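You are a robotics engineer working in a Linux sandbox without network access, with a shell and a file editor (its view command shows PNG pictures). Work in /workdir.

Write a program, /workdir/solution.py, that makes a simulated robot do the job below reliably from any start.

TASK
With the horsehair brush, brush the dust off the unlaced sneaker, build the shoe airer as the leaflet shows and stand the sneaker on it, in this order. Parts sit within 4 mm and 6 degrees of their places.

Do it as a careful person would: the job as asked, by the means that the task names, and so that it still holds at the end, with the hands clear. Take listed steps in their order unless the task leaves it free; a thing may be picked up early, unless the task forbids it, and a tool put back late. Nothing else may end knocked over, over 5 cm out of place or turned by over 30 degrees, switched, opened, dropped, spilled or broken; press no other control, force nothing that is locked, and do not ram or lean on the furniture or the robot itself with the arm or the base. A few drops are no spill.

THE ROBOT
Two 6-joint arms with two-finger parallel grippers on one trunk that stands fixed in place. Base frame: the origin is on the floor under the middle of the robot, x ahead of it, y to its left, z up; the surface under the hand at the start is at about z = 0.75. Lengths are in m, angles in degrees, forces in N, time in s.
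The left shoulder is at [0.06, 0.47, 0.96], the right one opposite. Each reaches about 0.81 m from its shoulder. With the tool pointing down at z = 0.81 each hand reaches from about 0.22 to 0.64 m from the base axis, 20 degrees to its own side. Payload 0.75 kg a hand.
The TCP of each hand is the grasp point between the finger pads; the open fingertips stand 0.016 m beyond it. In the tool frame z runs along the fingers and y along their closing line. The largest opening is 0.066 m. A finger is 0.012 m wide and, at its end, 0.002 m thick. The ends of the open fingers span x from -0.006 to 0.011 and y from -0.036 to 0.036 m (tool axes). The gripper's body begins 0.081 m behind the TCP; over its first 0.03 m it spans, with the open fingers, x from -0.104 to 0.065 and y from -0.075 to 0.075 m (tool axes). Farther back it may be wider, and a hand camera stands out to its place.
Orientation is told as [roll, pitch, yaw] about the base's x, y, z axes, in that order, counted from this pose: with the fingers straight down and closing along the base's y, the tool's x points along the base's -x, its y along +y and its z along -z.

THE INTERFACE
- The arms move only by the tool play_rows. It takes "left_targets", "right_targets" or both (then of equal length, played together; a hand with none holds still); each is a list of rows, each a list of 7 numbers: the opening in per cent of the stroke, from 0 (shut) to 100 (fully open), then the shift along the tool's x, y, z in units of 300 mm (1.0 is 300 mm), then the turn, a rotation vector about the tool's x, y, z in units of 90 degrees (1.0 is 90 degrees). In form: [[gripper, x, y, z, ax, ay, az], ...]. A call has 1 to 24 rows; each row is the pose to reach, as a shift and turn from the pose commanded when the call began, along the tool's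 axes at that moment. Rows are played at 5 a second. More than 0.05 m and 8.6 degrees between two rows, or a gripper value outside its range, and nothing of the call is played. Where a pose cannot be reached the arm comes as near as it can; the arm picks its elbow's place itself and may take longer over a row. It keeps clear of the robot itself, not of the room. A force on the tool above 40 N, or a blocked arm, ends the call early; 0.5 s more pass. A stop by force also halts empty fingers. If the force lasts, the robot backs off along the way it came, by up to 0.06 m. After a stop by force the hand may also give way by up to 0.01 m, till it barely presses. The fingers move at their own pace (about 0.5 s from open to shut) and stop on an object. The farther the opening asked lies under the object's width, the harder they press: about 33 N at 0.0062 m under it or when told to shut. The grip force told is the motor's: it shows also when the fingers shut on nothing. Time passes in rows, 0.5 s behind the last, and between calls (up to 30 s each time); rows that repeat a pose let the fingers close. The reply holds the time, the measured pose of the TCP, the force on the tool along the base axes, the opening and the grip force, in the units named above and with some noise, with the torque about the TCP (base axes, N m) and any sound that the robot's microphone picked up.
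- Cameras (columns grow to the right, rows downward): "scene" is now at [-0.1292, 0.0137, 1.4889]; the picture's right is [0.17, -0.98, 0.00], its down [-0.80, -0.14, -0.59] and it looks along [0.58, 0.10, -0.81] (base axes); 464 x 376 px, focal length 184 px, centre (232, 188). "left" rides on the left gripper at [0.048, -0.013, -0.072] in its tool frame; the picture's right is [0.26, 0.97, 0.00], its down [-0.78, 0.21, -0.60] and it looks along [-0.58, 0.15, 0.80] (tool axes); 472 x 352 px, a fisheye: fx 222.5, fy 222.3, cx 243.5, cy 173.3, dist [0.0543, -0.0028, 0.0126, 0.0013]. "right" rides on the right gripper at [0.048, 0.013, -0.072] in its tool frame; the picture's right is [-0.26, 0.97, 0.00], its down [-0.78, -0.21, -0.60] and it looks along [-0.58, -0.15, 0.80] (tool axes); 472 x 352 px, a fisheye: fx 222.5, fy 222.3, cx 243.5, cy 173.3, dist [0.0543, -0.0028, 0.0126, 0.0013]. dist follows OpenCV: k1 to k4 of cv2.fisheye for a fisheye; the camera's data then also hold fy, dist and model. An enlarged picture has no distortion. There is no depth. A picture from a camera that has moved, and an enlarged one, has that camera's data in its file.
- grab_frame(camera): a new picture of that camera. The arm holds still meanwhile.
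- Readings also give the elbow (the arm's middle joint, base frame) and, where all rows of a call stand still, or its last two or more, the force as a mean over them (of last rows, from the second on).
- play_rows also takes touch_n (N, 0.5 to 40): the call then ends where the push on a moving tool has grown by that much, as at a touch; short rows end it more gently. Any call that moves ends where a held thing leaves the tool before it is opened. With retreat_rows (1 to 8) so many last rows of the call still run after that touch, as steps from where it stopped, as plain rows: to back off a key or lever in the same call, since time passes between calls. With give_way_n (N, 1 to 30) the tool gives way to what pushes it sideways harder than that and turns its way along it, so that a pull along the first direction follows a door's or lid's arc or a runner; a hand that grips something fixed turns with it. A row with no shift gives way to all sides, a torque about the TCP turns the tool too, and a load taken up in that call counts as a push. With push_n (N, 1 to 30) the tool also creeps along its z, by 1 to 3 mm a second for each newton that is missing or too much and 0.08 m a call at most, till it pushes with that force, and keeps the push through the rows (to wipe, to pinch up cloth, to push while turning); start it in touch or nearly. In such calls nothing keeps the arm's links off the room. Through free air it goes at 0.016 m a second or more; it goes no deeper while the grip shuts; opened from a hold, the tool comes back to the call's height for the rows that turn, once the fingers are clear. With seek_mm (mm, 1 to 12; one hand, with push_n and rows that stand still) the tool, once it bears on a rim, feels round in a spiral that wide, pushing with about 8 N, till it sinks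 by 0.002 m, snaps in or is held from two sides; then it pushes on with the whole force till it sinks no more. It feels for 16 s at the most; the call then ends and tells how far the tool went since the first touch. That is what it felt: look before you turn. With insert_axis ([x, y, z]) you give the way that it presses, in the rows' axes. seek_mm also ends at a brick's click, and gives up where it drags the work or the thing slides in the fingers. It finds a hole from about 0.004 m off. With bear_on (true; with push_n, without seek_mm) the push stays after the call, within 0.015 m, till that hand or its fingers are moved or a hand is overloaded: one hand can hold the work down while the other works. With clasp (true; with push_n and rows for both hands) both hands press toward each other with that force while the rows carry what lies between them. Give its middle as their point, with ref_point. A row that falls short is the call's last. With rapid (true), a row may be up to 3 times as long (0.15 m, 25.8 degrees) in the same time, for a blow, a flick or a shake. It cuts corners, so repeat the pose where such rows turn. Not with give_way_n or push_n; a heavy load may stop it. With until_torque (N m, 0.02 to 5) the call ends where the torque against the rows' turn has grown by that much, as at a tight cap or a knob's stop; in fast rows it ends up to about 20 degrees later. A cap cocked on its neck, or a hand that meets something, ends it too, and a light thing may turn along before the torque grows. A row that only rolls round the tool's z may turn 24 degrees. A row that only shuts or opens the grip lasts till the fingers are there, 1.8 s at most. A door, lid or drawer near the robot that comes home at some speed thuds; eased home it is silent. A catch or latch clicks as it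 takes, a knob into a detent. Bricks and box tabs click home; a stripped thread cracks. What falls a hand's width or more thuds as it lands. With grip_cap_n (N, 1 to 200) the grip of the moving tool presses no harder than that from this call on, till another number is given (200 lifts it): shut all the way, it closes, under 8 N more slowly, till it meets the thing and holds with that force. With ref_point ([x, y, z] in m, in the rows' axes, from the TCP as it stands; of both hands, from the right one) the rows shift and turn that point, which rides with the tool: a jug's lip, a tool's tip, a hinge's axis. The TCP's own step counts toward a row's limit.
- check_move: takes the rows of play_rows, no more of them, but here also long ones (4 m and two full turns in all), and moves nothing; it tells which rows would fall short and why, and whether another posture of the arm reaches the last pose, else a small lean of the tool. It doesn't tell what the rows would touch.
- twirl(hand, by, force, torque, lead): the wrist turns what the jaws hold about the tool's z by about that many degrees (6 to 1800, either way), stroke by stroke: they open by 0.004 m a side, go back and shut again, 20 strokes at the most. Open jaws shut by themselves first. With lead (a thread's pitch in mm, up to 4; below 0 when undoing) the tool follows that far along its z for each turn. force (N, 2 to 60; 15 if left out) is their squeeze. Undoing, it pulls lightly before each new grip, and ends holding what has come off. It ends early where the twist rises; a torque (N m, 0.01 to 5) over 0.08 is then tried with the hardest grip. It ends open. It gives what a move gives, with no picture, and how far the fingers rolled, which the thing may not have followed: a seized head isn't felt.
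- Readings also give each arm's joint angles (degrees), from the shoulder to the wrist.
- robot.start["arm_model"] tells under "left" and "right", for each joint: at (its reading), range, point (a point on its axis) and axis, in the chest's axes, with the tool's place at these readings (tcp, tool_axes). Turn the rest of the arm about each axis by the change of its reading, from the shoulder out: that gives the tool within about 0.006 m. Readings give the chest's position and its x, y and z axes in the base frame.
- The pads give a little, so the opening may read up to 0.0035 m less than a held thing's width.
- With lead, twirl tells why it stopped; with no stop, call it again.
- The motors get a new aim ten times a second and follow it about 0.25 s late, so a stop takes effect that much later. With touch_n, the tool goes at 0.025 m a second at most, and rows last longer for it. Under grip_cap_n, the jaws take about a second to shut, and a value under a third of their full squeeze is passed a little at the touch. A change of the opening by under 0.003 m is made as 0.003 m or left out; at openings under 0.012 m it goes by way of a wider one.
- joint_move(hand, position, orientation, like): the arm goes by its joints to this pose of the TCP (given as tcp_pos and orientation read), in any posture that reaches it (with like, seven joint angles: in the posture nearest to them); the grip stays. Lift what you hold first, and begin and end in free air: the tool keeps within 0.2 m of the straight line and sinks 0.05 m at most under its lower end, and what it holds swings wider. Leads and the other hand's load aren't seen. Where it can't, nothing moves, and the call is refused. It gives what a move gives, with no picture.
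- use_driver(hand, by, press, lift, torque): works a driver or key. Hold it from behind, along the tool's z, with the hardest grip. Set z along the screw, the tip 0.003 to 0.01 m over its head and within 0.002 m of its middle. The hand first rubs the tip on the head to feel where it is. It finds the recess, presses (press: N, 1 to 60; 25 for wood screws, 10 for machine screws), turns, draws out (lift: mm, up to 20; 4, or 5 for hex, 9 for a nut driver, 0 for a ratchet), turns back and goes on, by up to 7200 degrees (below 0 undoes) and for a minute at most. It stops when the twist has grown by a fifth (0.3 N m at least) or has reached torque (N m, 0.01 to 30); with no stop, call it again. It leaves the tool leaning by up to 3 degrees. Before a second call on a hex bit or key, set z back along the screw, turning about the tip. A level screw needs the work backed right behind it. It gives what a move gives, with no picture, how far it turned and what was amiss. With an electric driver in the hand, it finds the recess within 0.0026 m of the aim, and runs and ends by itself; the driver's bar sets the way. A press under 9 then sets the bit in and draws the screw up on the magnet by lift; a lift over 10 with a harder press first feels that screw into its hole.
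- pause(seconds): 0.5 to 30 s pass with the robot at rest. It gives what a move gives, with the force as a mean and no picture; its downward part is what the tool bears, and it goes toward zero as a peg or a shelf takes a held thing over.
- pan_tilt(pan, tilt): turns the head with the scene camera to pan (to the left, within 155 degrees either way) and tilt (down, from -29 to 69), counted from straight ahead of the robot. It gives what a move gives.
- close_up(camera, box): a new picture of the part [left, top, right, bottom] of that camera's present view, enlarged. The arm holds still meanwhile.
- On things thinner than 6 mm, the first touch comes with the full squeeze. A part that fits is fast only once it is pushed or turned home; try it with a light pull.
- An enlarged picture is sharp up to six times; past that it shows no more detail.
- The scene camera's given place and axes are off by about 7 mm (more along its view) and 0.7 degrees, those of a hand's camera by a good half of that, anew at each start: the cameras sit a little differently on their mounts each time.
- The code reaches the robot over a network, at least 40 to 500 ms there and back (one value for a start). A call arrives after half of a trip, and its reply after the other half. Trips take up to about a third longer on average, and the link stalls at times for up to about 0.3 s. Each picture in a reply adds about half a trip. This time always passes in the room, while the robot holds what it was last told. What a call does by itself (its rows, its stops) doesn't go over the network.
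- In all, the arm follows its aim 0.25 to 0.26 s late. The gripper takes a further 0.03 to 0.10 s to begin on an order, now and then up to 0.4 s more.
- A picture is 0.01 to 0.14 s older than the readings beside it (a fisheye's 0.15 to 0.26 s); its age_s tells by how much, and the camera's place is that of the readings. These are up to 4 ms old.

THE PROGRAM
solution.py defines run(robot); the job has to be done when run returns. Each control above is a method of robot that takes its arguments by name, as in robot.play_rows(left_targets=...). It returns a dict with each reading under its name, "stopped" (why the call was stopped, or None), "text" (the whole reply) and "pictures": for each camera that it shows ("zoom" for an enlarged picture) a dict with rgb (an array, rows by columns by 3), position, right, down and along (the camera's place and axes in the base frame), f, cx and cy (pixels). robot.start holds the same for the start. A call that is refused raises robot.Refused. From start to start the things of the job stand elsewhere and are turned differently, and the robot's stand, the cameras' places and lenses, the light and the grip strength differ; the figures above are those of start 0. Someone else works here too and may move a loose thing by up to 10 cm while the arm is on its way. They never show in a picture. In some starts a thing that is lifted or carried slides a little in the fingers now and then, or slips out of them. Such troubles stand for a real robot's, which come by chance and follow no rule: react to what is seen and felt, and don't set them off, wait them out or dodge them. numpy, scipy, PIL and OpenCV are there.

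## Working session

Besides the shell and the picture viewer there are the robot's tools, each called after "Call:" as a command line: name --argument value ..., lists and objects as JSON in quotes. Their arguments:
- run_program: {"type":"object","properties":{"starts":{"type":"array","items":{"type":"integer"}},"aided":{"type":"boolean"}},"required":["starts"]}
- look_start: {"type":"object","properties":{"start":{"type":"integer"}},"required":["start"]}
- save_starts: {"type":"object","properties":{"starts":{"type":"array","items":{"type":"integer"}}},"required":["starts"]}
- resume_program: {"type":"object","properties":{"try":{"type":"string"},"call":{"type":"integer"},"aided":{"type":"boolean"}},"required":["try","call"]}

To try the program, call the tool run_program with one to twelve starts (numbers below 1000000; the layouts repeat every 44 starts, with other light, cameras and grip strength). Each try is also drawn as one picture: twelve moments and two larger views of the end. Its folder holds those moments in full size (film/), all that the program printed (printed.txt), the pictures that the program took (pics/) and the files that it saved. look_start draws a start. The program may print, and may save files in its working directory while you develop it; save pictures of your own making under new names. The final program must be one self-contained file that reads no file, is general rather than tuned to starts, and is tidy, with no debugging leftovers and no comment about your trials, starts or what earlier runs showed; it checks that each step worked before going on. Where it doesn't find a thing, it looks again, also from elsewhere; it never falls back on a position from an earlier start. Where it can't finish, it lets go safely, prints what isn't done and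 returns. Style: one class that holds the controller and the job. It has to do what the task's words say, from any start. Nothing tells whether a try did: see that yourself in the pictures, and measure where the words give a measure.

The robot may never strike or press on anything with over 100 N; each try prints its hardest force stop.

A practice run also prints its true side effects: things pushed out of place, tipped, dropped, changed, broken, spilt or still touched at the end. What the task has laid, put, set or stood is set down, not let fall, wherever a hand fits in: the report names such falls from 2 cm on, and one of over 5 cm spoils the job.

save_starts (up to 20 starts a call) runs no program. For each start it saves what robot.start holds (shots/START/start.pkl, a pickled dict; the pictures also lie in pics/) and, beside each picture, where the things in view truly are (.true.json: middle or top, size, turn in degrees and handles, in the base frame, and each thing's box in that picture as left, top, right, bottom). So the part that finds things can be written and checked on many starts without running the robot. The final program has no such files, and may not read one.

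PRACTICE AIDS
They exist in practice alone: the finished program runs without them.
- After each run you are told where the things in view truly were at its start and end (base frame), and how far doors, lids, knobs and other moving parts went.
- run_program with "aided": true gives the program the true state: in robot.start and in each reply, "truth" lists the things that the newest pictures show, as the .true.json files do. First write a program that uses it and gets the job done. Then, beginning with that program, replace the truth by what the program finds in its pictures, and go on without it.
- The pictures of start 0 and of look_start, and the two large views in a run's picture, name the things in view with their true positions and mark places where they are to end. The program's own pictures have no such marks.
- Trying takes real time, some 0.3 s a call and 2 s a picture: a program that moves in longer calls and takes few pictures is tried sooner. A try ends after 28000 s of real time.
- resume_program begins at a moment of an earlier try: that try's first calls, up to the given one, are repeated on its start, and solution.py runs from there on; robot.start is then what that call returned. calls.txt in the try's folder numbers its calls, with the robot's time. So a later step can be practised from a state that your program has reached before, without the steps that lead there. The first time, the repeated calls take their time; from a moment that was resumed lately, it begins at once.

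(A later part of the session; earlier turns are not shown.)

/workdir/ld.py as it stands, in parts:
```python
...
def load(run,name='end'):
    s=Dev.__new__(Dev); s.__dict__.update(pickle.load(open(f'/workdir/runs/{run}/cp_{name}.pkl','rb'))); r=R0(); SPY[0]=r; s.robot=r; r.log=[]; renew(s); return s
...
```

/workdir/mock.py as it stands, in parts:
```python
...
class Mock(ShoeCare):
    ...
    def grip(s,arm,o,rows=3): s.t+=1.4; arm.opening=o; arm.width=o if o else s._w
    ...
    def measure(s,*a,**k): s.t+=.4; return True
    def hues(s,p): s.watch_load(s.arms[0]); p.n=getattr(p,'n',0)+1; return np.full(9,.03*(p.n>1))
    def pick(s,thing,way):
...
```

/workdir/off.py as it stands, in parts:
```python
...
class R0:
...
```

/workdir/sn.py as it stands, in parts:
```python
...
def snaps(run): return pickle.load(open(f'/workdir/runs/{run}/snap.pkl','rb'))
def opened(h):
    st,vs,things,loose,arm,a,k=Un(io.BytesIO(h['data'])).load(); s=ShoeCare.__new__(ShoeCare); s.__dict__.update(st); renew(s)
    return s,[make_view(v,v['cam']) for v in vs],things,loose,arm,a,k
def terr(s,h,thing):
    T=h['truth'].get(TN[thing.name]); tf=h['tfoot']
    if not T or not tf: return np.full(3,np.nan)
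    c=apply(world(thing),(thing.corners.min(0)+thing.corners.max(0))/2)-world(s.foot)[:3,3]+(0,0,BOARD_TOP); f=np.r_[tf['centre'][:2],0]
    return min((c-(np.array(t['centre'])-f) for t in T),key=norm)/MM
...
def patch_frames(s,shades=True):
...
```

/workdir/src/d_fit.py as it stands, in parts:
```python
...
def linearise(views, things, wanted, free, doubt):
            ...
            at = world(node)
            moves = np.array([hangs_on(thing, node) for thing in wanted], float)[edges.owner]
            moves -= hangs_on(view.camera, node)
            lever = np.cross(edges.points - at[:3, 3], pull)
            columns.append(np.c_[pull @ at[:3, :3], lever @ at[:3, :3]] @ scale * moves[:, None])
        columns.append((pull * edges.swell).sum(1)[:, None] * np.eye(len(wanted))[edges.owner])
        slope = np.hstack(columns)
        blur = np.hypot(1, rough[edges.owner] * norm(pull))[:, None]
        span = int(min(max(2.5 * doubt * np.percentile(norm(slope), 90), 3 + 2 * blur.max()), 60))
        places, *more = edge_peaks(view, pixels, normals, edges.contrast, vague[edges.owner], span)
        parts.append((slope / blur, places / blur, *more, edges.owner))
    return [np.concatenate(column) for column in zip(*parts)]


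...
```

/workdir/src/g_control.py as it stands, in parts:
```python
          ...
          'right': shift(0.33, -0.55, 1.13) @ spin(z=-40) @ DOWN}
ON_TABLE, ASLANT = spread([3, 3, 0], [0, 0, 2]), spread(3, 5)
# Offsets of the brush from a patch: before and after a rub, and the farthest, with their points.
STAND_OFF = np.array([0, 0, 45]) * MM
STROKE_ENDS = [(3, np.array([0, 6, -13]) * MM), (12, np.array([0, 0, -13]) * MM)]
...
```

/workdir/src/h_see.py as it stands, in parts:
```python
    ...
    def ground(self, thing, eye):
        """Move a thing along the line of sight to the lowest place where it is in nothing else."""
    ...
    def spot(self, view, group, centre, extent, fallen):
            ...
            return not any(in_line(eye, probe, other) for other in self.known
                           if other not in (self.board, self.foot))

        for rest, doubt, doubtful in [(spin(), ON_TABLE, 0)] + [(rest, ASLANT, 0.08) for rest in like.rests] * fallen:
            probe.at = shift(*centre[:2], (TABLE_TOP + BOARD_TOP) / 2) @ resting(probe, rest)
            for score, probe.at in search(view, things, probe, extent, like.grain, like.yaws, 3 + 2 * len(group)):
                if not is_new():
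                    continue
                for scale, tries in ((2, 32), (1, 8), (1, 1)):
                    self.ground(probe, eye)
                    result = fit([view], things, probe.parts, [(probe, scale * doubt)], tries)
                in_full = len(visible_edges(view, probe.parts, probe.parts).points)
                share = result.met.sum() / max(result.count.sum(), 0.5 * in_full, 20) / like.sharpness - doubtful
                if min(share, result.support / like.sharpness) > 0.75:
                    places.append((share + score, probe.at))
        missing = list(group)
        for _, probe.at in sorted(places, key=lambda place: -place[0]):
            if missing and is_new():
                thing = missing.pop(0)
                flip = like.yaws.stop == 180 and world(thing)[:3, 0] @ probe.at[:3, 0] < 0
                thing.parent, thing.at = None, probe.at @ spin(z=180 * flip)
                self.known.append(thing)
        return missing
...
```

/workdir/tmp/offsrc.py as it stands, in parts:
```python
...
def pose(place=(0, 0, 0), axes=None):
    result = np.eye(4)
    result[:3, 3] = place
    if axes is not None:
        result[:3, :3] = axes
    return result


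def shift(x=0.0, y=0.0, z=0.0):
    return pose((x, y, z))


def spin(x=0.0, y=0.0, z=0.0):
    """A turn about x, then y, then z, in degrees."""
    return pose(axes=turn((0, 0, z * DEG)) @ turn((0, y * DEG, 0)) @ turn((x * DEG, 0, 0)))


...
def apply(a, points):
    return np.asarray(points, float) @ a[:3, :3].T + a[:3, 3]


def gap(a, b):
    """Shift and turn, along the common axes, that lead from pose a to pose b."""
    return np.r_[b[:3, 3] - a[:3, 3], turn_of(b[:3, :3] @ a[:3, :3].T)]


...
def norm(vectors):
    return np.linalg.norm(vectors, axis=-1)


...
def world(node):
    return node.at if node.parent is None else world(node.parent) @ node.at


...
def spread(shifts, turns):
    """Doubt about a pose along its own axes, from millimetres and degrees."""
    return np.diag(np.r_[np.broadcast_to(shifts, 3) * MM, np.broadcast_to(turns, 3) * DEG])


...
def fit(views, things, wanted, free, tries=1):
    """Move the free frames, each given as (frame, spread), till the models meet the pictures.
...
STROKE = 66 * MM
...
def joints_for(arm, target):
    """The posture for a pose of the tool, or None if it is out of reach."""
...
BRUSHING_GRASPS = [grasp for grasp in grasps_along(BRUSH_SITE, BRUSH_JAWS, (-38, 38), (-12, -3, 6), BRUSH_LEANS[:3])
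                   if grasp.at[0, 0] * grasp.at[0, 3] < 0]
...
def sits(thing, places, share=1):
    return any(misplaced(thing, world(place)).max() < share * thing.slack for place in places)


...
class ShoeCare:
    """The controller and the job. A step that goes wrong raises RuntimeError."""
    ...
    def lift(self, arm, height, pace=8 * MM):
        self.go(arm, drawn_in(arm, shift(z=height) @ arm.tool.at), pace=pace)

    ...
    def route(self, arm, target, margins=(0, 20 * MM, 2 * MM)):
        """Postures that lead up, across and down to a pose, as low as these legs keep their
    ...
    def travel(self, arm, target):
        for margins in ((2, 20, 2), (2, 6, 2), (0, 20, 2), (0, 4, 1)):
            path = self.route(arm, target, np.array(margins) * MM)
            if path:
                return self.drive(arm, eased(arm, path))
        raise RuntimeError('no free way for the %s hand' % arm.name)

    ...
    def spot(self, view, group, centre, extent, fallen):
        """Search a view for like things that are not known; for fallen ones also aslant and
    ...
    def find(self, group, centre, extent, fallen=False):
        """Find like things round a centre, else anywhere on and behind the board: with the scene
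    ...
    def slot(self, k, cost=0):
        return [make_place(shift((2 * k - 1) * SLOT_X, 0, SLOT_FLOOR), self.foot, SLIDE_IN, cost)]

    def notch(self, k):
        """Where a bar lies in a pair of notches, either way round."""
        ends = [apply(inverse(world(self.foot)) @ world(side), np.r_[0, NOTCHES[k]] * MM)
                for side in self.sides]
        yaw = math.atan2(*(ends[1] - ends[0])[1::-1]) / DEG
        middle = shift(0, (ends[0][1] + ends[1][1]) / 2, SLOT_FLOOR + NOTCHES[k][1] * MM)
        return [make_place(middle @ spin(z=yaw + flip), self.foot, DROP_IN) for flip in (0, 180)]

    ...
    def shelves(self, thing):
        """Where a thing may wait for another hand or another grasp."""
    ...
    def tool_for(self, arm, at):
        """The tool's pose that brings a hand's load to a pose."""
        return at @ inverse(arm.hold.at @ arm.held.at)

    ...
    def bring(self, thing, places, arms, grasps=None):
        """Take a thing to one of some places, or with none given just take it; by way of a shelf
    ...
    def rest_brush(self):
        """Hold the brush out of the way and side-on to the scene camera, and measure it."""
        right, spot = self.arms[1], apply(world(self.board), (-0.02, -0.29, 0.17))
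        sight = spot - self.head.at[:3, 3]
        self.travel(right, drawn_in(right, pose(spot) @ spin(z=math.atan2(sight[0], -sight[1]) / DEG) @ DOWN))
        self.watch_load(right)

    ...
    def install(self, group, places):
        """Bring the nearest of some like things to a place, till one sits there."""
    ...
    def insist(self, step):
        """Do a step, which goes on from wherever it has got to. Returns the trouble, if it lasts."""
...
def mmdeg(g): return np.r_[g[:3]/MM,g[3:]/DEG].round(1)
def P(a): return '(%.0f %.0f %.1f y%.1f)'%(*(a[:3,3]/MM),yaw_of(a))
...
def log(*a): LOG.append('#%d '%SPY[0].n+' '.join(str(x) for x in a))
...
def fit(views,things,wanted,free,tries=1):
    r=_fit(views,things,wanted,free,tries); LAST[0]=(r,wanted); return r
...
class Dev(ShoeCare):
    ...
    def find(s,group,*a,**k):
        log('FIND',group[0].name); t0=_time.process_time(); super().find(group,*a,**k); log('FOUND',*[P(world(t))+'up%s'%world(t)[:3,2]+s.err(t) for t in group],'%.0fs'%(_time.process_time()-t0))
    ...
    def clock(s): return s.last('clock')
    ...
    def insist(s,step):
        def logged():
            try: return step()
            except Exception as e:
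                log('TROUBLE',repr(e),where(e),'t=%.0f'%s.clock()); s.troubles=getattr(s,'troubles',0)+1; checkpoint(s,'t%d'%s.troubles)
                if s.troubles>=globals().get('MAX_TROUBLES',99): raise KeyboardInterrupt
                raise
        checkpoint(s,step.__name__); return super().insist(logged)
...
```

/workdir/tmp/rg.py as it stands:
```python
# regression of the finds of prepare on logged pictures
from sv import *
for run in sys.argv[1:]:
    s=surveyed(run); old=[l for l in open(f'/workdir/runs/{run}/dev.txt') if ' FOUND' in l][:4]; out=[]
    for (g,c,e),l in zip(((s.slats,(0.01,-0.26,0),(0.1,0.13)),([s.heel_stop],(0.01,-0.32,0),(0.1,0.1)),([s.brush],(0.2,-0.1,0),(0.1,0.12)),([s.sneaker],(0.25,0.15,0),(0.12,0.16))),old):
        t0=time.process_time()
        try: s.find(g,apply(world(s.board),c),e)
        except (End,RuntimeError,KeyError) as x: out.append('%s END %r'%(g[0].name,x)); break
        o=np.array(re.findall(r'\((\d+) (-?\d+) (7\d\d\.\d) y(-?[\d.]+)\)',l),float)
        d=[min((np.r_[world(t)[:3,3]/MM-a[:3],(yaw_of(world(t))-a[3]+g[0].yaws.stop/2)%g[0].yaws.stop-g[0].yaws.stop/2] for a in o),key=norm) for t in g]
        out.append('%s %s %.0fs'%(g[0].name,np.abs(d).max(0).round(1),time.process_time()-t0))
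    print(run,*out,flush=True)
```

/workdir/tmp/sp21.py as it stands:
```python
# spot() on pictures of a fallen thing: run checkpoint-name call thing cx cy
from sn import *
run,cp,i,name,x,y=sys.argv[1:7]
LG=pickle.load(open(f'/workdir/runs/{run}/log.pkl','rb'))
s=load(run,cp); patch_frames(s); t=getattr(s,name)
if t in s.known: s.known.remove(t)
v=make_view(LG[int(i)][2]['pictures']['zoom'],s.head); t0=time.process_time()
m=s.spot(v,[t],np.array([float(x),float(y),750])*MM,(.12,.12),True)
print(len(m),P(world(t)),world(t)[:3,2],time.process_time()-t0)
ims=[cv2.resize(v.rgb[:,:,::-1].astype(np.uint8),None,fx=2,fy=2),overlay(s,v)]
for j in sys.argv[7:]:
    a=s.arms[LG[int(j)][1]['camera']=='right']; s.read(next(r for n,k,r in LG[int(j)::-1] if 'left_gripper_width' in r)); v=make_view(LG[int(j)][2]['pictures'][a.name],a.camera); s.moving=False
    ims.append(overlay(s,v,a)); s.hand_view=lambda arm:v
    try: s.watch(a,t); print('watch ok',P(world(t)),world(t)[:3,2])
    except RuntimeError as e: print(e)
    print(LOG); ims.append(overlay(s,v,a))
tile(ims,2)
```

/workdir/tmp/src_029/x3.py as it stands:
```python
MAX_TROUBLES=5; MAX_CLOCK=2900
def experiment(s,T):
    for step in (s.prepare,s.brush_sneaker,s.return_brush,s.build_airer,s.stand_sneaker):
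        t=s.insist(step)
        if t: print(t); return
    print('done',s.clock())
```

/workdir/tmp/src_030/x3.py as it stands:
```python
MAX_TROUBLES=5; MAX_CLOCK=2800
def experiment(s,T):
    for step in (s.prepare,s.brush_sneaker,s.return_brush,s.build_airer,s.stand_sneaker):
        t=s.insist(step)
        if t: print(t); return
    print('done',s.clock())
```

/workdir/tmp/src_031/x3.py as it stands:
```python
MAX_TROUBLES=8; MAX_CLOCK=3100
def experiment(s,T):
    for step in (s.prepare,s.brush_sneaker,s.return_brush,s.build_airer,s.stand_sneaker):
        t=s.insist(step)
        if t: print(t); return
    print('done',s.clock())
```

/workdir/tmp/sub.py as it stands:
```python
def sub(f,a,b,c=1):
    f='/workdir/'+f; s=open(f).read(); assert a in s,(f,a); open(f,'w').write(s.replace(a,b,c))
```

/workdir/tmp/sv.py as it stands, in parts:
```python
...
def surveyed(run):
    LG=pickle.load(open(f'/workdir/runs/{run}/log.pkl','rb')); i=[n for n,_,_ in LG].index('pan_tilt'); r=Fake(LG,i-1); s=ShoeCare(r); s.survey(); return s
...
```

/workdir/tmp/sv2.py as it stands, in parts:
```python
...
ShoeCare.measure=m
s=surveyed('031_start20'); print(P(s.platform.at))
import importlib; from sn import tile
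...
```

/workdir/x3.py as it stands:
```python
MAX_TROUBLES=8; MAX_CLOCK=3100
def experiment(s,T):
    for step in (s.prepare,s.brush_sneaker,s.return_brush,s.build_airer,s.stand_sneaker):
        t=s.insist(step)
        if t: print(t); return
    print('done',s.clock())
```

View /workdir/tmp/a.png

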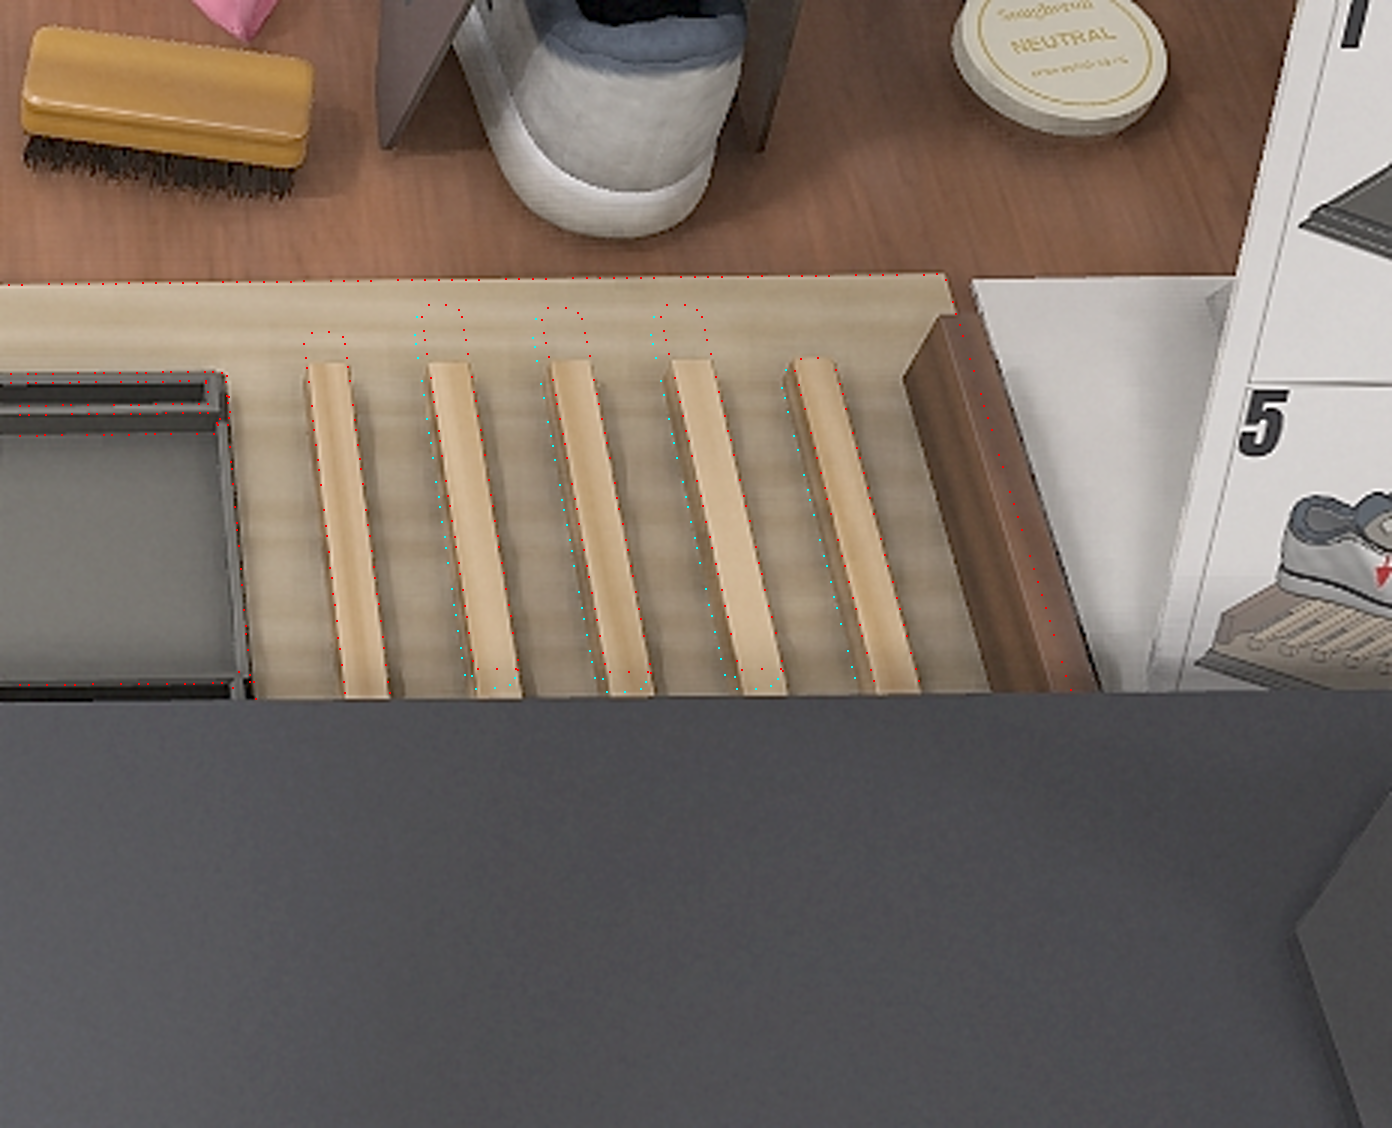

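```bash
cd /workdir && cat > tmp/t.py <<'E'
from sv import *
import off
s=surveyed('031_start20'); G=s.spot.__func__.__globals__
_s=G['search']; _f=G['fit']
def se(*a):
    r=_s(*a); print([(round(float(x),2),P(p)) for x,p in r]); return r
def f(v,t,w,free,tries):
    r=_f(v,t,w,free,tries); print('  ',tries,P(free[0][0].at),r.met,r.count,'%.2f'%r.support); return r
G['search']=se; G['fit']=f
s.find(s.slats,apply(world(s.board),(0.01,-0.26,0)),(.1,.13))
E
./py tmp/t.py
```

```text
[(0.74, '(267 -308 753.0 y0.0)'), (0.74, '(267 -220 753.0 y0.0)'), (0.71, '(269 -134 753.0 y0.0)'), (0.71, '(267 -178 753.0 y0.0)'), (0.7, '(285 -308 753.0 y0.0)'), (0.68, '(267 -264 753.0 y0.0)'), (0.68, '(285 -220 753.0 y0.0)'), (0.66, '(287 -134 753.0 y0.0)'), (0.65, '(285 -176 753.0 y0.0)'), (0.63, '(285 -262 753.0 y0.0)'), (0.63, '(251 -134 753.0 y0.0)'), (0.63, '(249 -220 753.0 y0.0)'), (0.63, '(249 -308 753.0 y0.0)')]
   32 (266 -306 756.0 y0.2) [43.] [47.] 0.62
   8 (266 -306 756.0 y0.2) [43.] [47.] 0.62
   1 (266 -306 756.0 y0.2) [43.] [47.] 0.62
   32 (267 -220 756.0 y0.1) [46.] [51.] 0.60
   8 (267 -220 756.0 y0.1) [46.] [51.] 0.60
   1 (267 -220 756.0 y0.1) [46.] [51.] 0.60
   32 (270 -134 756.0 y0.3) [48.] [53.] 0.92
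   8 (270 -134 756.0 y0.3) [48.] [53.] 0.92
   1 (270 -134 756.0 y0.3) [48.] [53.] 0.92
   32 (268 -177 756.0 y0.2) [46.] [51.] 0.61
   8 (268 -177 756.0 y0.2) [46.] [51.] 0.61
   1 (268 -177 756.0 y0.2) [46.] [51.] 0.61
   32 (280 -306 756.0 y0.2) [41.] [52.] 0.68
   8 (280 -306 756.0 y0.2) [41.] [52.] 0.68
   1 (280 -306 756.0 y0.2) [41.] [52.] 0.68
   32 (266 -263 756.0 y0.2) [45.] [50.] 0.58
   8 (266 -263 756.0 y0.2) [45.] [50.] 0.58
   1 (266 -263 756.0 y0.2) [45.] [50.] 0.58
   32 (280 -220 756.0 y0.2) [45.] [56.] 0.70
   8 (280 -220 756.0 y0.2) [45.] [56.] 0.70
   1 (280 -220 756.0 y0.2) [45.] [56.] 0.70
   32 (286 -134 756.0 y0.4) [43.] [56.] 0.50
   8 (286 -134 756.0 y0.4) [43.] [56.] 0.50
   1 (286 -134 756.0 y0.4) [43.] [56.] 0.50
   32 (281 -177 756.0 y0.2) [46.] [56.] 0.84
   8 (281 -177 756.0 y0.2) [46.] [56.] 0.84
   1 (281 -177 756.0 y0.2) [46.] [56.] 0.84
   32 (280 -263 756.0 y0.3) [43.] [54.] 0.70
   8 (280 -263 756.0 y0.3) [43.] [54.] 0.70
   1 (280 -263 756.0 y0.3) [43.] [54.] 0.70
   32 (248 -134 756.0 y0.2) [43.] [45.] 0.63
   8 (247 -134 756.0 y0.2) [41.] [43.] 0.63
   1 (247 -134 756.0 y0.2) [41.] [43.] 0.63
   32 (244 -220 756.0 y0.1) [41.] [43.] 0.63
   8 (242 -220 756.0 y0.1) [41.] [43.] 0.63
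   1 (241 -220 756.0 y0.0) [39.] [41.] 0.63
   32 (256 -306 756.0 y0.2) [46.] [46.] 1.00
   8 (257 -306 756.0 y0.2) [46.] [46.] 1.00
   1 (257 -306 756.0 y0.2) [46.] [46.] 1.00
```

```bash
cd /workdir && cat > /tmp/e.py <<'E'
from sub import sub
sub('src/h_see.py',"""                for scale, tries in ((2, 32), (1, 8), (1, 1)):
                    self.ground(probe, eye)
                    result = fit([view], things, probe.parts, [(probe, scale * doubt)], tries)
""","""                for scale, tries in ((2 * doubt, 32), (LENGTHWISE, 48), (doubt, 8), (doubt, 1)):
                    self.ground(probe, eye)
                    result = fit([view], things, probe.parts, [(probe, scale)], tries)
""")
sub('src/g_control.py',"ON_TABLE, ASLANT = spread([3, 3, 0], [0, 0, 2]), spread(3, 5)\n","ON_TABLE, ASLANT = spread([3, 3, 0], [0, 0, 2]), spread(3, 5)\nLENGTHWISE = spread([14, 0.3, 0], 0)  # a bar's few end points alone tell where it is along its length\n")
E
PYTHONPATH=tmp python3 /tmp/e.py; ./py tmp/t.py | grep -v '^   [38]'; (timeout 550 ./py tmp/rg.py 031_start20 031_start22 030_start97 030_start61 029_start223 2>&1 | tail -8) & (cd /workdir; sleep 1; timeout 550 ./py tmp/rg.py 031_start23 030_start100 030_start107 029_start229 029_start231 2>&1 | tail -8); wait
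```

```text
[(0.74, '(267 -308 753.0 y0.0)'), (0.74, '(267 -220 753.0 y0.0)'), (0.71, '(269 -134 753.0 y0.0)'), (0.71, '(267 -178 753.0 y0.0)'), (0.7, '(285 -308 753.0 y0.0)'), (0.68, '(267 -264 753.0 y0.0)'), (0.68, '(285 -220 753.0 y0.0)'), (0.66, '(287 -134 753.0 y0.0)'), (0.65, '(285 -176 753.0 y0.0)'), (0.63, '(285 -262 753.0 y0.0)'), (0.63, '(251 -134 753.0 y0.0)'), (0.63, '(249 -220 753.0 y0.0)'), (0.63, '(249 -308 753.0 y0.0)')]
   48 (266 -306 756.0 y0.2) [43.] [47.] 0.50
   1 (266 -306 756.0 y0.2) [43.] [47.] 0.62
   48 (267 -220 756.0 y0.1) [46.] [51.] 0.47
   1 (267 -220 756.0 y0.1) [46.] [51.] 0.60
   48 (270 -134 756.0 y0.3) [48.] [53.] 0.97
   1 (270 -134 756.0 y0.3) [48.] [53.] 0.92
   48 (268 -177 756.0 y0.2) [46.] [51.] 0.48
   1 (268 -177 756.0 y0.2) [46.] [51.] 0.61
   48 (280 -306 756.0 y0.2) [41.] [52.] 0.67
   1 (280 -306 756.0 y0.2) [41.] [52.] 0.68
   48 (266 -263 756.0 y0.2) [45.] [50.] 0.46
   1 (266 -263 756.0 y0.2) [45.] [50.] 0.58
   48 (280 -220 756.0 y0.2) [46.] [56.] 0.68
   1 (280 -220 756.0 y0.2) [45.] [56.] 0.70
   48 (270 -134 756.0 y0.4) [48.] [53.] 0.97
   1 (270 -134 756.0 y0.3) [48.] [53.] 0.92
   48 (281 -177 756.0 y0.2) [46.] [56.] 0.83
   1 (281 -177 756.0 y0.2) [46.] [56.] 0.84
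   48 (280 -263 756.0 y0.3) [43.] [54.] 0.68
   1 (280 -263 756.0 y0.3) [42.] [54.] 0.60
   48 (245 -134 756.0 y0.2) [41.] [43.] 0.52
   1 (245 -134 756.0 y0.2) [41.] [43.] 0.63
   48 (234 -220 756.0 y0.1) [39.] [41.] 0.54
   1 (232 -220 756.0 y0.1) [35.] [37.] 0.63
   48 (257 -306 756.0 y0.2) [46.] [46.] 1.00
   1 (257 -306 756.0 y0.2) [46.] [46.] 1.00
031_start20 slat END End('play_rows')
031_start22 slat [0.5 0.2 0.  0. ] 2s heel stop [0.3 0.1 0.  0. ] 2s brush [0.4 0.  0.  0.1] 1s sneaker [1.4 0.4 1.  0. ] 2s
030_start97 slat [0.5 0.5 0.  0. ] 2s heel stop [0.1 0.2 0.  0. ] 2s brush [0.4 0.3 0.  0. ] 1s sneaker [1.1 0.1 1.  0. ] 2s
030_start61 slat [0.5 0.3 0.  0. ] 2s heel stop [0.5 0.4 0.  0. ] 2s brush [0.3 0.3 0.  0. ] 1s sneaker [0.8 0.8 1.  0. ] 2s
029_start223 slat [0.4 0.1 0.  0. ] 2s heel stop [0.2 0.3 0.  0. ] 2s brush [0.4 0.1 0.  0.1] 1s sneaker [1.2 0.5 1.  0. ] 2s
031_start23 slat [0.5 0.2 0.  0. ] 2s heel stop [0.1 0.5 0.  0. ] 2s brush [0.3 0.2 0.  0. ] 1s sneaker [0.7 0.5 1.  0. ] 2s
030_start100 slat [1.1 0.5 0.  0. ] 2s heel stop [1.6 0.2 0.  0. ] 2s brush [1.4 0.3 0.  0. ] 1s sneaker [0.5 0.7 1.  0. ] 2s
030_start107 slat [1.8 0.5 0.  0. ] 2s heel stop [0.8 0.1 0.  0. ] 2s brush [1.2 0.1 0.  0. ] 1s sneaker [0.  0.1 1.  0. ] 2s
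029_start229 slat [0.4 0.3 0.  0. ] 2s heel stop [0.3 0.3 0.  0. ] 2s brush [0.  0.3 0.  0.1] 1s sneaker [1.2 0.3 1.  0. ] 2s
029_start231 slat [0.6 1.9 0.  0.1] 2s heel stop [0.6 1.5 0.  0. ] 2s brush [0.5 1.9 0.  0.1] 1s sneaker [0.8 1.8 1.  0.1] 2s
Traceback (most recent call last):
  File "/workdir/tmp/t.py", line 10, in <module>
    s.find(s.slats,apply(world(s.board),(0.01,-0.26,0)),(.1,.13))
    ~~~~~~^^^^^^^^^^^^^^^^^^^^^^^^^^^^^^^^^^^^^^^^^^^^^^^^^^^^^^^
  File "/workdir/tmp/offsrc.py", line 1279, in find
    for view in self.views_from_hands(middle) if by_hand else [
                ^^^^^^^^^^^^^^^^^^^^^^^^^^^^^^^^^^^^^^^^^^^^^^^
            self.head_view(middle + block((-1, 1), (-1, 1), (0, 1)) / MM * (*reach, 0.03))]:
            ^^^^^^^^^^^^^^^^^^^^^^^^^^^^^^^^^^^^^^^^^^^^^^^^^^^^^^^^^^^^^^^^^^^^^^^^^^^^^^^
  File "/workdir/tmp/offsrc.py", line 1263, in views_from_hands
    self.travel(arm, target)
    ~~~~~~~~~~~^^^^^^^^^^^^^
  File "/workdir/tmp/offsrc.py", line 1096, in travel
    return self.drive(arm, eased(arm, path))
           ~~~~~~~~~~^^^^^^^^^^^^^^^^^^^^^^^
  File "/workdir/tmp/offsrc.py", line 1014, in drive
    self.play(arm, aims)
    ~~~~~~~~~^^^^^^^^^^^
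  File "/workdir/tmp/offsrc.py", line 1030, in play
    reply = self.robot.play_rows(**{arm.name + '_targets': np.array(rows).tolist()})
  File "/workdir/tmp/sv.py", line 12, in f
    if s.LG[s.i][0]!=name: raise End(name)
                           ^^^^^^^^^^^^^^^
sv.End: play_rows
```

```bash
cd /workdir && sed -i 's/np.percentile(norm(slope), 90)/np.percentile(norm(slope), 98)/' src/d_fit.py && ./py tmp/t.py 2>&1| grep -v '^   [38]' | head -30; (timeout 550 ./py tmp/rg.py 031_start20 031_start22 030_start97 030_start61 029_start223 2>&1 | tail -8) & (cd /workdir; sleep 1; timeout 550 ./py tmp/rg.py 031_start23 030_start100 030_start107 029_start229 029_start231 2>&1 | tail -8); wait; cat tmp/pre_s.py; ls tmp/*.py | tr '\n' ' '
```

```text
[(0.74, '(267 -308 753.0 y0.0)'), (0.74, '(267 -220 753.0 y0.0)'), (0.71, '(269 -134 753.0 y0.0)'), (0.71, '(267 -178 753.0 y0.0)'), (0.7, '(285 -308 753.0 y0.0)'), (0.68, '(267 -264 753.0 y0.0)'), (0.68, '(285 -220 753.0 y0.0)'), (0.66, '(287 -134 753.0 y0.0)'), (0.65, '(285 -176 753.0 y0.0)'), (0.63, '(285 -262 753.0 y0.0)'), (0.63, '(251 -134 753.0 y0.0)'), (0.63, '(249 -220 753.0 y0.0)'), (0.63, '(249 -308 753.0 y0.0)')]
   48 (257 -306 756.0 y0.2) [46.] [46.] 1.00
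   1 (257 -306 756.0 y0.2) [46.] [46.] 1.00
   48 (256 -220 756.0 y0.1) [47.] [47.] 1.00
   1 (256 -220 756.0 y0.1) [47.] [47.] 1.00
   48 (270 -134 756.0 y0.3) [48.] [53.] 0.97
   1 (270 -134 756.0 y0.3) [48.] [53.] 0.92
   48 (256 -177 756.0 y0.2) [47.] [47.] 1.00
   1 (256 -177 756.0 y0.1) [47.] [47.] 1.00
   48 (280 -306 756.0 y0.2) [41.] [52.] 0.67
   1 (280 -306 756.0 y0.2) [41.] [52.] 0.68
   48 (256 -263 756.0 y0.2) [47.] [47.] 1.00
   1 (256 -263 756.0 y0.2) [47.] [47.] 1.00
   48 (280 -220 756.0 y0.2) [46.] [56.] 0.68
   1 (280 -220 756.0 y0.2) [45.] [56.] 0.70
   48 (270 -134 756.0 y0.4) [48.] [53.] 0.97
   1 (270 -134 756.0 y0.3) [48.] [53.] 0.92
   48 (281 -177 756.0 y0.2) [46.] [56.] 0.83
   1 (281 -177 756.0 y0.2) [45.] [56.] 0.75
   48 (280 -263 756.0 y0.2) [42.] [54.] 0.59
   1 (280 -263 756.0 y0.3) [42.] [54.] 0.60
   48 (256 -134 756.0 y0.2) [46.] [47.] 0.76
   1 (256 -134 756.0 y0.3) [46.] [47.] 0.82
   48 (234 -220 756.0 y0.1) [39.] [41.] 0.54
   1 (232 -220 756.0 y0.1) [35.] [37.] 0.63
   48 (257 -306 756.0 y0.2) [46.] [46.] 1.00
   1 (257 -306 756.0 y0.2) [46.] [46.] 1.00
031_start20 slat [15.   0.4  0.   0.1] 2s heel stop [2.3 0.1 0.  0.1] 2s brush [1.8 0.  0.  0. ] 1s sneaker [2.2 0.2 1.  0. ] 2s
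031_start22 slat [0.5 0.2 0.  0. ] 2s heel stop [0.3 0.1 0.  0. ] 2s brush [0.4 0.  0.  0.1] 1s sneaker [1.4 0.4 1.  0. ] 2s
030_start97 slat [0.4 0.5 0.  0. ] 2s heel stop [0.1 0.2 0.  0. ] 2s brush [0.4 0.3 0.  0. ] 1s sneaker [1.1 0.1 1.  0. ] 2s
030_start61 slat [0.5 0.3 0.  0. ] 2s heel stop [0.5 0.4 0.  0. ] 2s brush [0.3 0.3 0.  0. ] 1s sneaker [0.8 0.8 1.  0. ] 2s
029_start223 slat [0.4 0.1 0.  0. ] 2s heel stop [0.2 0.3 0.  0. ] 2s brush [0.4 0.1 0.  0.1] 1s sneaker [1.2 0.5 1.  0. ] 2s
031_start23 slat [0.5 0.2 0.  0. ] 2s heel stop [0.1 0.5 0.  0. ] 2s brush [0.3 0.1 0.  0. ] 1s sneaker [0.7 0.5 1.  0. ] 2s
030_start100 slat [1.1 0.5 0.  0. ] 2s heel stop [1.6 0.2 0.  0. ] 2s brush [1.4 0.3 0.  0. ] 1s sneaker [0.5 0.7 1.  0. ] 2s
030_start107 slat [1.8 0.5 0.  0. ] 2s heel stop [0.8 0.1 0.  0. ] 2s brush [1.2 0.1 0.  0. ] 1s sneaker [0.  0.1 1.  0. ] 2s
029_start229 slat [0.4 0.3 0.  0. ] 2s heel stop [0.3 0.3 0.  0. ] 2s brush [0.  0.3 0.  0.1] 1s sneaker [1.1 0.3 1.  0. ] 2s
029_start231 slat [0.6 1.9 0.  0.1] 2s heel stop [0.6 1.5 0.  0. ] 2s brush [0.5 1.9 0.  0.1] 1s sneaker [0.8 1.8 1.  0.1] 2s
import io
exec(open('/workdir/tmp/shn.py').read())
SH={id(v):k for k,v in shape_names(globals()).items()}
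class Pk(pickle.Pickler):
    def persistent_id(s,o): return SH.get(id(o))
SNAP=[]
_m=Dev.measure
def measure(s,views,things,loose,arm=None,*a,**k):
    first=not SNAP or SNAP[-1]['n']!=s.robot.n
    if first:
        b=io.BytesIO(); st={k_:v for k_,v in s.__dict__.items() if k_ not in('robot','_v','overview','_h','patches','dusty','shunned','grasp','pans')}
        Pk(b).dump((st,[dict(rgb=v.rgb.astype(np.uint8),f=v.f,fy=v.focal[1],dist=v.dist,cx=v.centre[0]+.5,cy=v.centre[1]+.5,cam=v.camera) for v in views],things,loose,arm,a,k))
        import inspect
        T={}
        for n_,kw,r in s.robot.log[-3:]: T.update(truth(r))
        SNAP.append(dict(n=s.robot.n,name=things[0].name,data=b.getvalue(),caller=inspect.stack()[1].function,arm=arm.name if arm else None,truth=T,tries=[]))
    ok=_m(s,views,things,loose,arm,*a,**k); SNAP[-1]['tries'].append(ok); SNAP[-1].update(ok=ok,at=world(things[0]),tool=arm.tool.at.copy() if arm else None,tfoot=s.tfoot)
    return ok
Dev.measure=measure
cv2.imwrite=lambda *a:0
draw=lambda *a:np.zeros((2,2,3))
checkpoint=lambda *a:0
tmp/a1.py tmp/a2.py tmp/a3.py tmp/a4.py tmp/a5.py tmp/b1.py tmp/b2.py tmp/b3.py tmp/b4.py tmp/b5.py tmp/b6.py tmp/b7.py tmp/b8.py tmp/b9.py tmp/ba.py tmp/ba2.py tmp/bp.py tmp/br.py tmp/bs.py tmp/bs2.py tmp/c.py tmp/cc.py tmp/cc2.py tmp/cells.py tmp/cells2.py tmp/cells3.py tmp/d1.py tmp/d2.py tmp/d3.py tmp/d4.py tmp/e.py tmp/enh.py tmp/errs.py tmp/f105.py tmp/hq.py tmp/hr.py tmp/hu.py tmp/lay.py tmp/mr.py tmp/mtop.py tmp/mv.py tmp/offsrc.py tmp/old_ik.py tmp/pl.py tmp/pl2.py tmp/pre_h.py tmp/pre_m.py tmp/pre_s.py tmp/prof.py tmp/q.py tmp/replayed.py tmp/rg.py tmp/ro.py tmp/ro2.py tmp/s1.py tmp/s2.py tmp/shn.py tmp/sp21.py tmp/st.py tmp/st2.py tmp/st3.py tmp/st4.py tmp/sub.py tmp/sv.py tmp/sv2.py tmp/t.py tmp/tb.py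 tmp/tg.py tmp/tg2.py tmp/uw.py tmp/v1.py tmp/v2.py tmp/v3.py tmp/w.py 
```

```bash
cd /workdir && sed -i 's/places.append((share + score, probe.at))/places.append((2 * share + score, probe.at))/' src/h_see.py; (timeout 550 ./py tmp/rg.py 031_start20 031_start22 030_start97 030_start61 029_start223 029_start237 028_start133 028_start179 2>&1 | tail -8) & (cd /workdir; sleep 1; timeout 550 ./py tmp/rg.py 031_start23 030_start100 030_start107 029_start229 029_start231 028_start187 028_start193 2>&1 | tail -8); wait; ./py tmp/sp21.py 031_start21 t3 385 brush 349 0; cat tmp/mr.py | head -40
```

```text
031_start23 slat [0.5 0.2 0.  0. ] 2s heel stop [0.1 0.5 0.  0. ] 2s brush [0.3 0.1 0.  0. ] 1s sneaker [0.7 0.5 1.  0. ] 2s
030_start100 slat [1.1 0.5 0.  0. ] 2s heel stop [1.6 0.2 0.  0. ] 2s brush [1.4 0.3 0.  0. ] 1s sneaker [0.5 0.7 1.  0. ] 2s
030_start107 slat [1.8 0.5 0.  0. ] 2s heel stop [0.8 0.1 0.  0. ] 2s brush [1.2 0.1 0.  0. ] 1s sneaker [0.  0.1 1.  0. ] 2s
029_start229 slat [0.4 0.3 0.  0. ] 2s heel stop [0.3 0.3 0.  0. ] 2s brush [0.  0.3 0.  0.1] 1s sneaker [1.1 0.3 1.  0. ] 2s
029_start231 slat [0.6 1.9 0.  0.1] 2s heel stop [0.6 1.5 0.  0. ] 2s brush [0.5 1.9 0.  0.1] 1s sneaker [0.8 1.8 1.  0.1] 2s
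028_start187 slat [0.2 2.  0.  0.1] 2s heel stop [0.7 1.7 0.  0.1] 2s brush [0.2 1.7 0.  0. ] 1s sneaker [0.8 1.7 1.  0. ] 2s
028_start193 slat [1.7 0.1 0.  0. ] 2s heel stop [1.4 0.4 0.  0.1] 2s brush [1.8 0.2 0.  0.1] 1s sneaker [2.2 0.1 1.  0. ] 2s
031_start20 slat [2.3 0.4 0.  0.1] 2s heel stop [2.3 0.1 0.  0.1] 2s brush [1.8 0.  0.  0. ] 1s sneaker [2.2 0.2 1.  0. ] 2s
031_start22 slat [0.5 0.2 0.  0. ] 2s heel stop [0.3 0.1 0.  0. ] 2s brush [0.4 0.  0.  0.1] 1s sneaker [1.4 0.4 1.  0. ] 2s
030_start97 slat [0.4 0.5 0.  0. ] 2s heel stop [0.1 0.2 0.  0. ] 2s brush [0.4 0.3 0.  0. ] 1s sneaker [1.1 0.1 1.  0. ] 2s
030_start61 slat [0.5 0.3 0.  0. ] 2s heel stop [0.5 0.4 0.  0. ] 2s brush [0.3 0.3 0.  0. ] 1s sneaker [0.8 0.8 1.  0. ] 2s
029_start223 slat [0.4 0.1 0.  0. ] 2s heel stop [0.2 0.3 0.  0. ] 2s brush [0.4 0.1 0.  0.1] 1s sneaker [1.2 0.5 1.  0. ] 2s
029_start237 slat [1.5 0.3 0.  0. ] 2s heel stop [1.  0.5 0.  0. ] 2s brush [1.3 0.4 0.  0. ] 1s sneaker [2.  0.1 1.  0. ] 2s
028_start133 slat [0.4 0.4 0.  0. ] 2s heel stop [0.1 0.5 0.  0. ] 2s brush [0.3 0.4 0.  0.1] 1s sneaker [1.4 0.5 1.  0. ] 2s
028_start179 slat [0.4 0.3 0.  0. ] 2s heel stop [0.1 0.  0.  0. ] 2s brush [0.4 0.  0.  0. ] 1s sneaker [0.7 0.1 1.  0.1] 2s
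0 (346 33 769.1 y-93.5) [-0.16 -0.11  0.98] 4.6819335109999995
from bp import *
for run in sys.argv[1:]:
    HV=pickle.load(open(f'/workdir/runs/{run}/hv.pkl','rb')); LG=pickle.load(open(f'/workdir/runs/{run}/log.pkl','rb')); s=load(run,'end'); L,R=s.arms
    G={int(l.split()[2]):l.split('[')[1].split(']')[0].split() for l in open(f'/workdir/runs/{run}/dev.txt') if 'CLEAN' in l}; cnt={}
    for e in HV:
        if e['kind']!='rub' or 'n2' not in e: continue
        p=ps[e['patch']]; R.errors=e['errors']; j=cnt[e['patch']]=cnt.get(e['patch'],-1)+1; best=None
        l0=reading(LG[e['n']+1][2],'left'); f0=np.array(LG[e['n']+1][2]['left_force'])
        for n in range(e['n']+1,e['n2']):
            r=LG[n][2]
            if 'right_tcp_pos' not in r: continue
            q=solve(forward,R,reading(r,'right'),np.array(r['right_joint angles'])[JOINTS]*DEG)
            B=true_forward(R,q)[0]@e['hold']@e['g']; c=apply(inverse(e['world'])@B@inverse(e['brush']),(0,0,0))
            loc=(c-p.points.mean(0))@p.axes/MM
            if best is None or loc[2]<best[0][2]:
                l=reading(r,'left'); dl=(apply(l@inverse(l0),apply(e['world'],c))-apply(e['world'],c))@e['world'][:3,:3]@p.axes/MM
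                best=loc,dl,np.array(r['right_force'])@e['world'][:3,:3]@p.axes,(np.array(r['left_force'])-f0)@e['world'][:3,:3]@p.axes,len(LG[n][1]['right_targets'])
        print(run[-3:],'%2d %2d'%(e['patch'],e['depth']*1000),'at',best[0].round(),'left gives',best[1].round(),'F',best[2].round(),'FL',best[3].round(),best[4],'gain',G.get(e['patch'],['']*9)[j])
```

```bash
cd /workdir && cat > x4.py <<'E'
MAX_TROUBLES=14; MAX_CLOCK=760
def drop(s,thing,arms,place,tilt,grasps=None):
    arm=next((a for a in s.arms if a.held is thing),None) or s.bring(thing,[],arms,grasps).arm
    if place is not None:
        for yaw in (0,15,-15,30,-30,180,165,195,60,-60):
            at=shift(*apply(world(s.board),place))@spin(z=yaw)@pose(axes=world(thing)[:3,:3])@tilt
            t=s.tool_for(arm,at)
            if joints_for(arm,t) is not None and s.route(arm,t): s.travel(arm,t); break
        else: log('NO DROP POSE')
    log('DROP',thing.name,P(world(thing))); s.grip(arm,min(STROKE,arm.grasp.gape+.01),4); s.lift(arm,.03); s.grip(arm,0)
    raise RuntimeError('dropped')
def faulty(s,name,args,step):
    done=[]
    def f():
        if not done: done.append(1); drop(s,*args())
        step()
    f.__name__=name; return f
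def experiment(s,T):
    L,R=s.arms; k={(265,-15):20}.get(0); f=T['airer foot'][0]['centre']; k=min(FEET,key=lambda k:norm(np.array(FEET[k])-f[:2]))
    def take(): s.bring(s.brush,[],[R],BRUSHING_GRASPS); s.rest_brush()
    def sides():
        for k in (1,0): s.install([s.sides[k]],s.slot(k))
    near=lambda: min([t for t in s.slats if t.parent is not s.foot],key=lambda t:norm(world(t)[:3,3]-world(s.foot)[:3,3]))
    loose=lambda k:[t for t in s.slats if not any(sits(t,s.notch(j)) for j in range(1,k))]
    steps={20:[s.build_airer,s.stand_sneaker],
     3:[faulty(s,'b1',lambda:(s.brush,[R],(0,-.02,.06),spin(x=62)),take),faulty(s,'b2',lambda:(s.brush,[R],None,None),take),
        faulty(s,'b3',lambda:(s.brush,[R],(.15,-.08,.10),spin(x=-66)),s.return_brush),s.build_airer],
     6:[sides,faulty(s,'h',lambda:(s.heel_stop,s.arms,(0,-.165,.08),spin(x=35)),lambda:s.install([s.heel_stop],s.notch(0))),
        faulty(s,'s1',lambda:(near(),s.arms,(.01,0,.10),spin(z=25)),lambda:s.install(loose(1),s.notch(1))),
        faulty(s,'s2',lambda:(near(),s.arms,(.03,-.06,.13),spin(z=-10,y=10)),lambda:s.install(loose(2),s.notch(2))),s.build_airer],
     1:[faulty(s,'k',lambda:(s.sneaker,[L],(.02,0,.06),spin(y=-8)),lambda:s.bring(s.sneaker,s.shelves(s.sneaker),s.arms)),
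        faulty(s,'d1',lambda:(s.sides[1],s.arms,(.01,.06,.07),spin(y=8)),lambda:s.install([s.sides[1]],s.slot(1))),
        faulty(s,'d0',lambda:(s.sides[0],s.arms,(-.01,.27,.06),spin(y=3)),lambda:s.install([s.sides[0]],s.slot(0))),s.build_airer]}[k]
    for step in [s.prepare]+steps:
        t=s.insist(step)
        if t: print(t); return
    print('done',s.clock())
E
python3 - <<'E' >> x4.py
import json
F={}
for k in (20,3,6,1):
    F[k]=[t for t in json.load(open(f'shots/{k}/pics/000_scene.true.json'))['things'] if t['name']=='airer foot'][0]['centre'][:2]
print('FEET=',F)
E
tail -1 x4.py; ./mk.sh x4.py; cp -r src tmp/src_032; cp x4.py tmp/src_032/x3.py
cat > tmp/rs.py <<'E'
# regression: measure on snapshots with the percentile 90 and 98
from sn import *
import numpy
_p=np.percentile
for run in sys.argv[1:]:
    out=[]
    for h in snaps(run)[::2]:
        if h['caller'] not in ('watch','watch_load','refresh','<genexpr>'): continue
        r=[]
        for pc in (90,98):
            np.percentile=lambda a,q:_p(a,pc)
            s,vs,things,loose,arm,a,k=opened(h); patch_frames(s); SPY[0]=R0()
            ok=ShoeCare.measure(s,vs,things,loose,arm,*a,**k); r.append((ok,world(things[0]),terr(s,h,things[0])))
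        d=np.abs(mmdeg(gap(r[0][1],r[1][1]))).max()
        out.append((r[0][0],r[1][0],d,norm(r[0][2]),norm(r[1][2])))
        if r[0][0]!=r[1][0] or d>1.5: print(' ',run,h['n'],h['name'],h['caller'],r[0][0],r[1][0],d,r[0][2].round(1),r[1][2].round(1),flush=True)
    o=np.array(out,float); print(run,len(o),o[:,:2].sum(0),np.nanmean(o[:,3:],0),flush=True)
E
(nice ./py tmp/rs.py 030_start61 030_start97 030_start100 030_start107 > tmp/rs.txt 2>&1; nice ./py mock.py qras 0 1 2 3 4 5 6 7 8 9 10 11 12 13 14 15 16 17 18 19 20 21 22 23 > tmp/mall.txt 2>&1 ) > /dev/null 2>&1 &
```

```text
FEET= {20: [0.265, 0.035], 3: [0.315, -0.015], 6: [0.315, 0.035], 1: [0.315, 0.085]}
1996 solution.py
```

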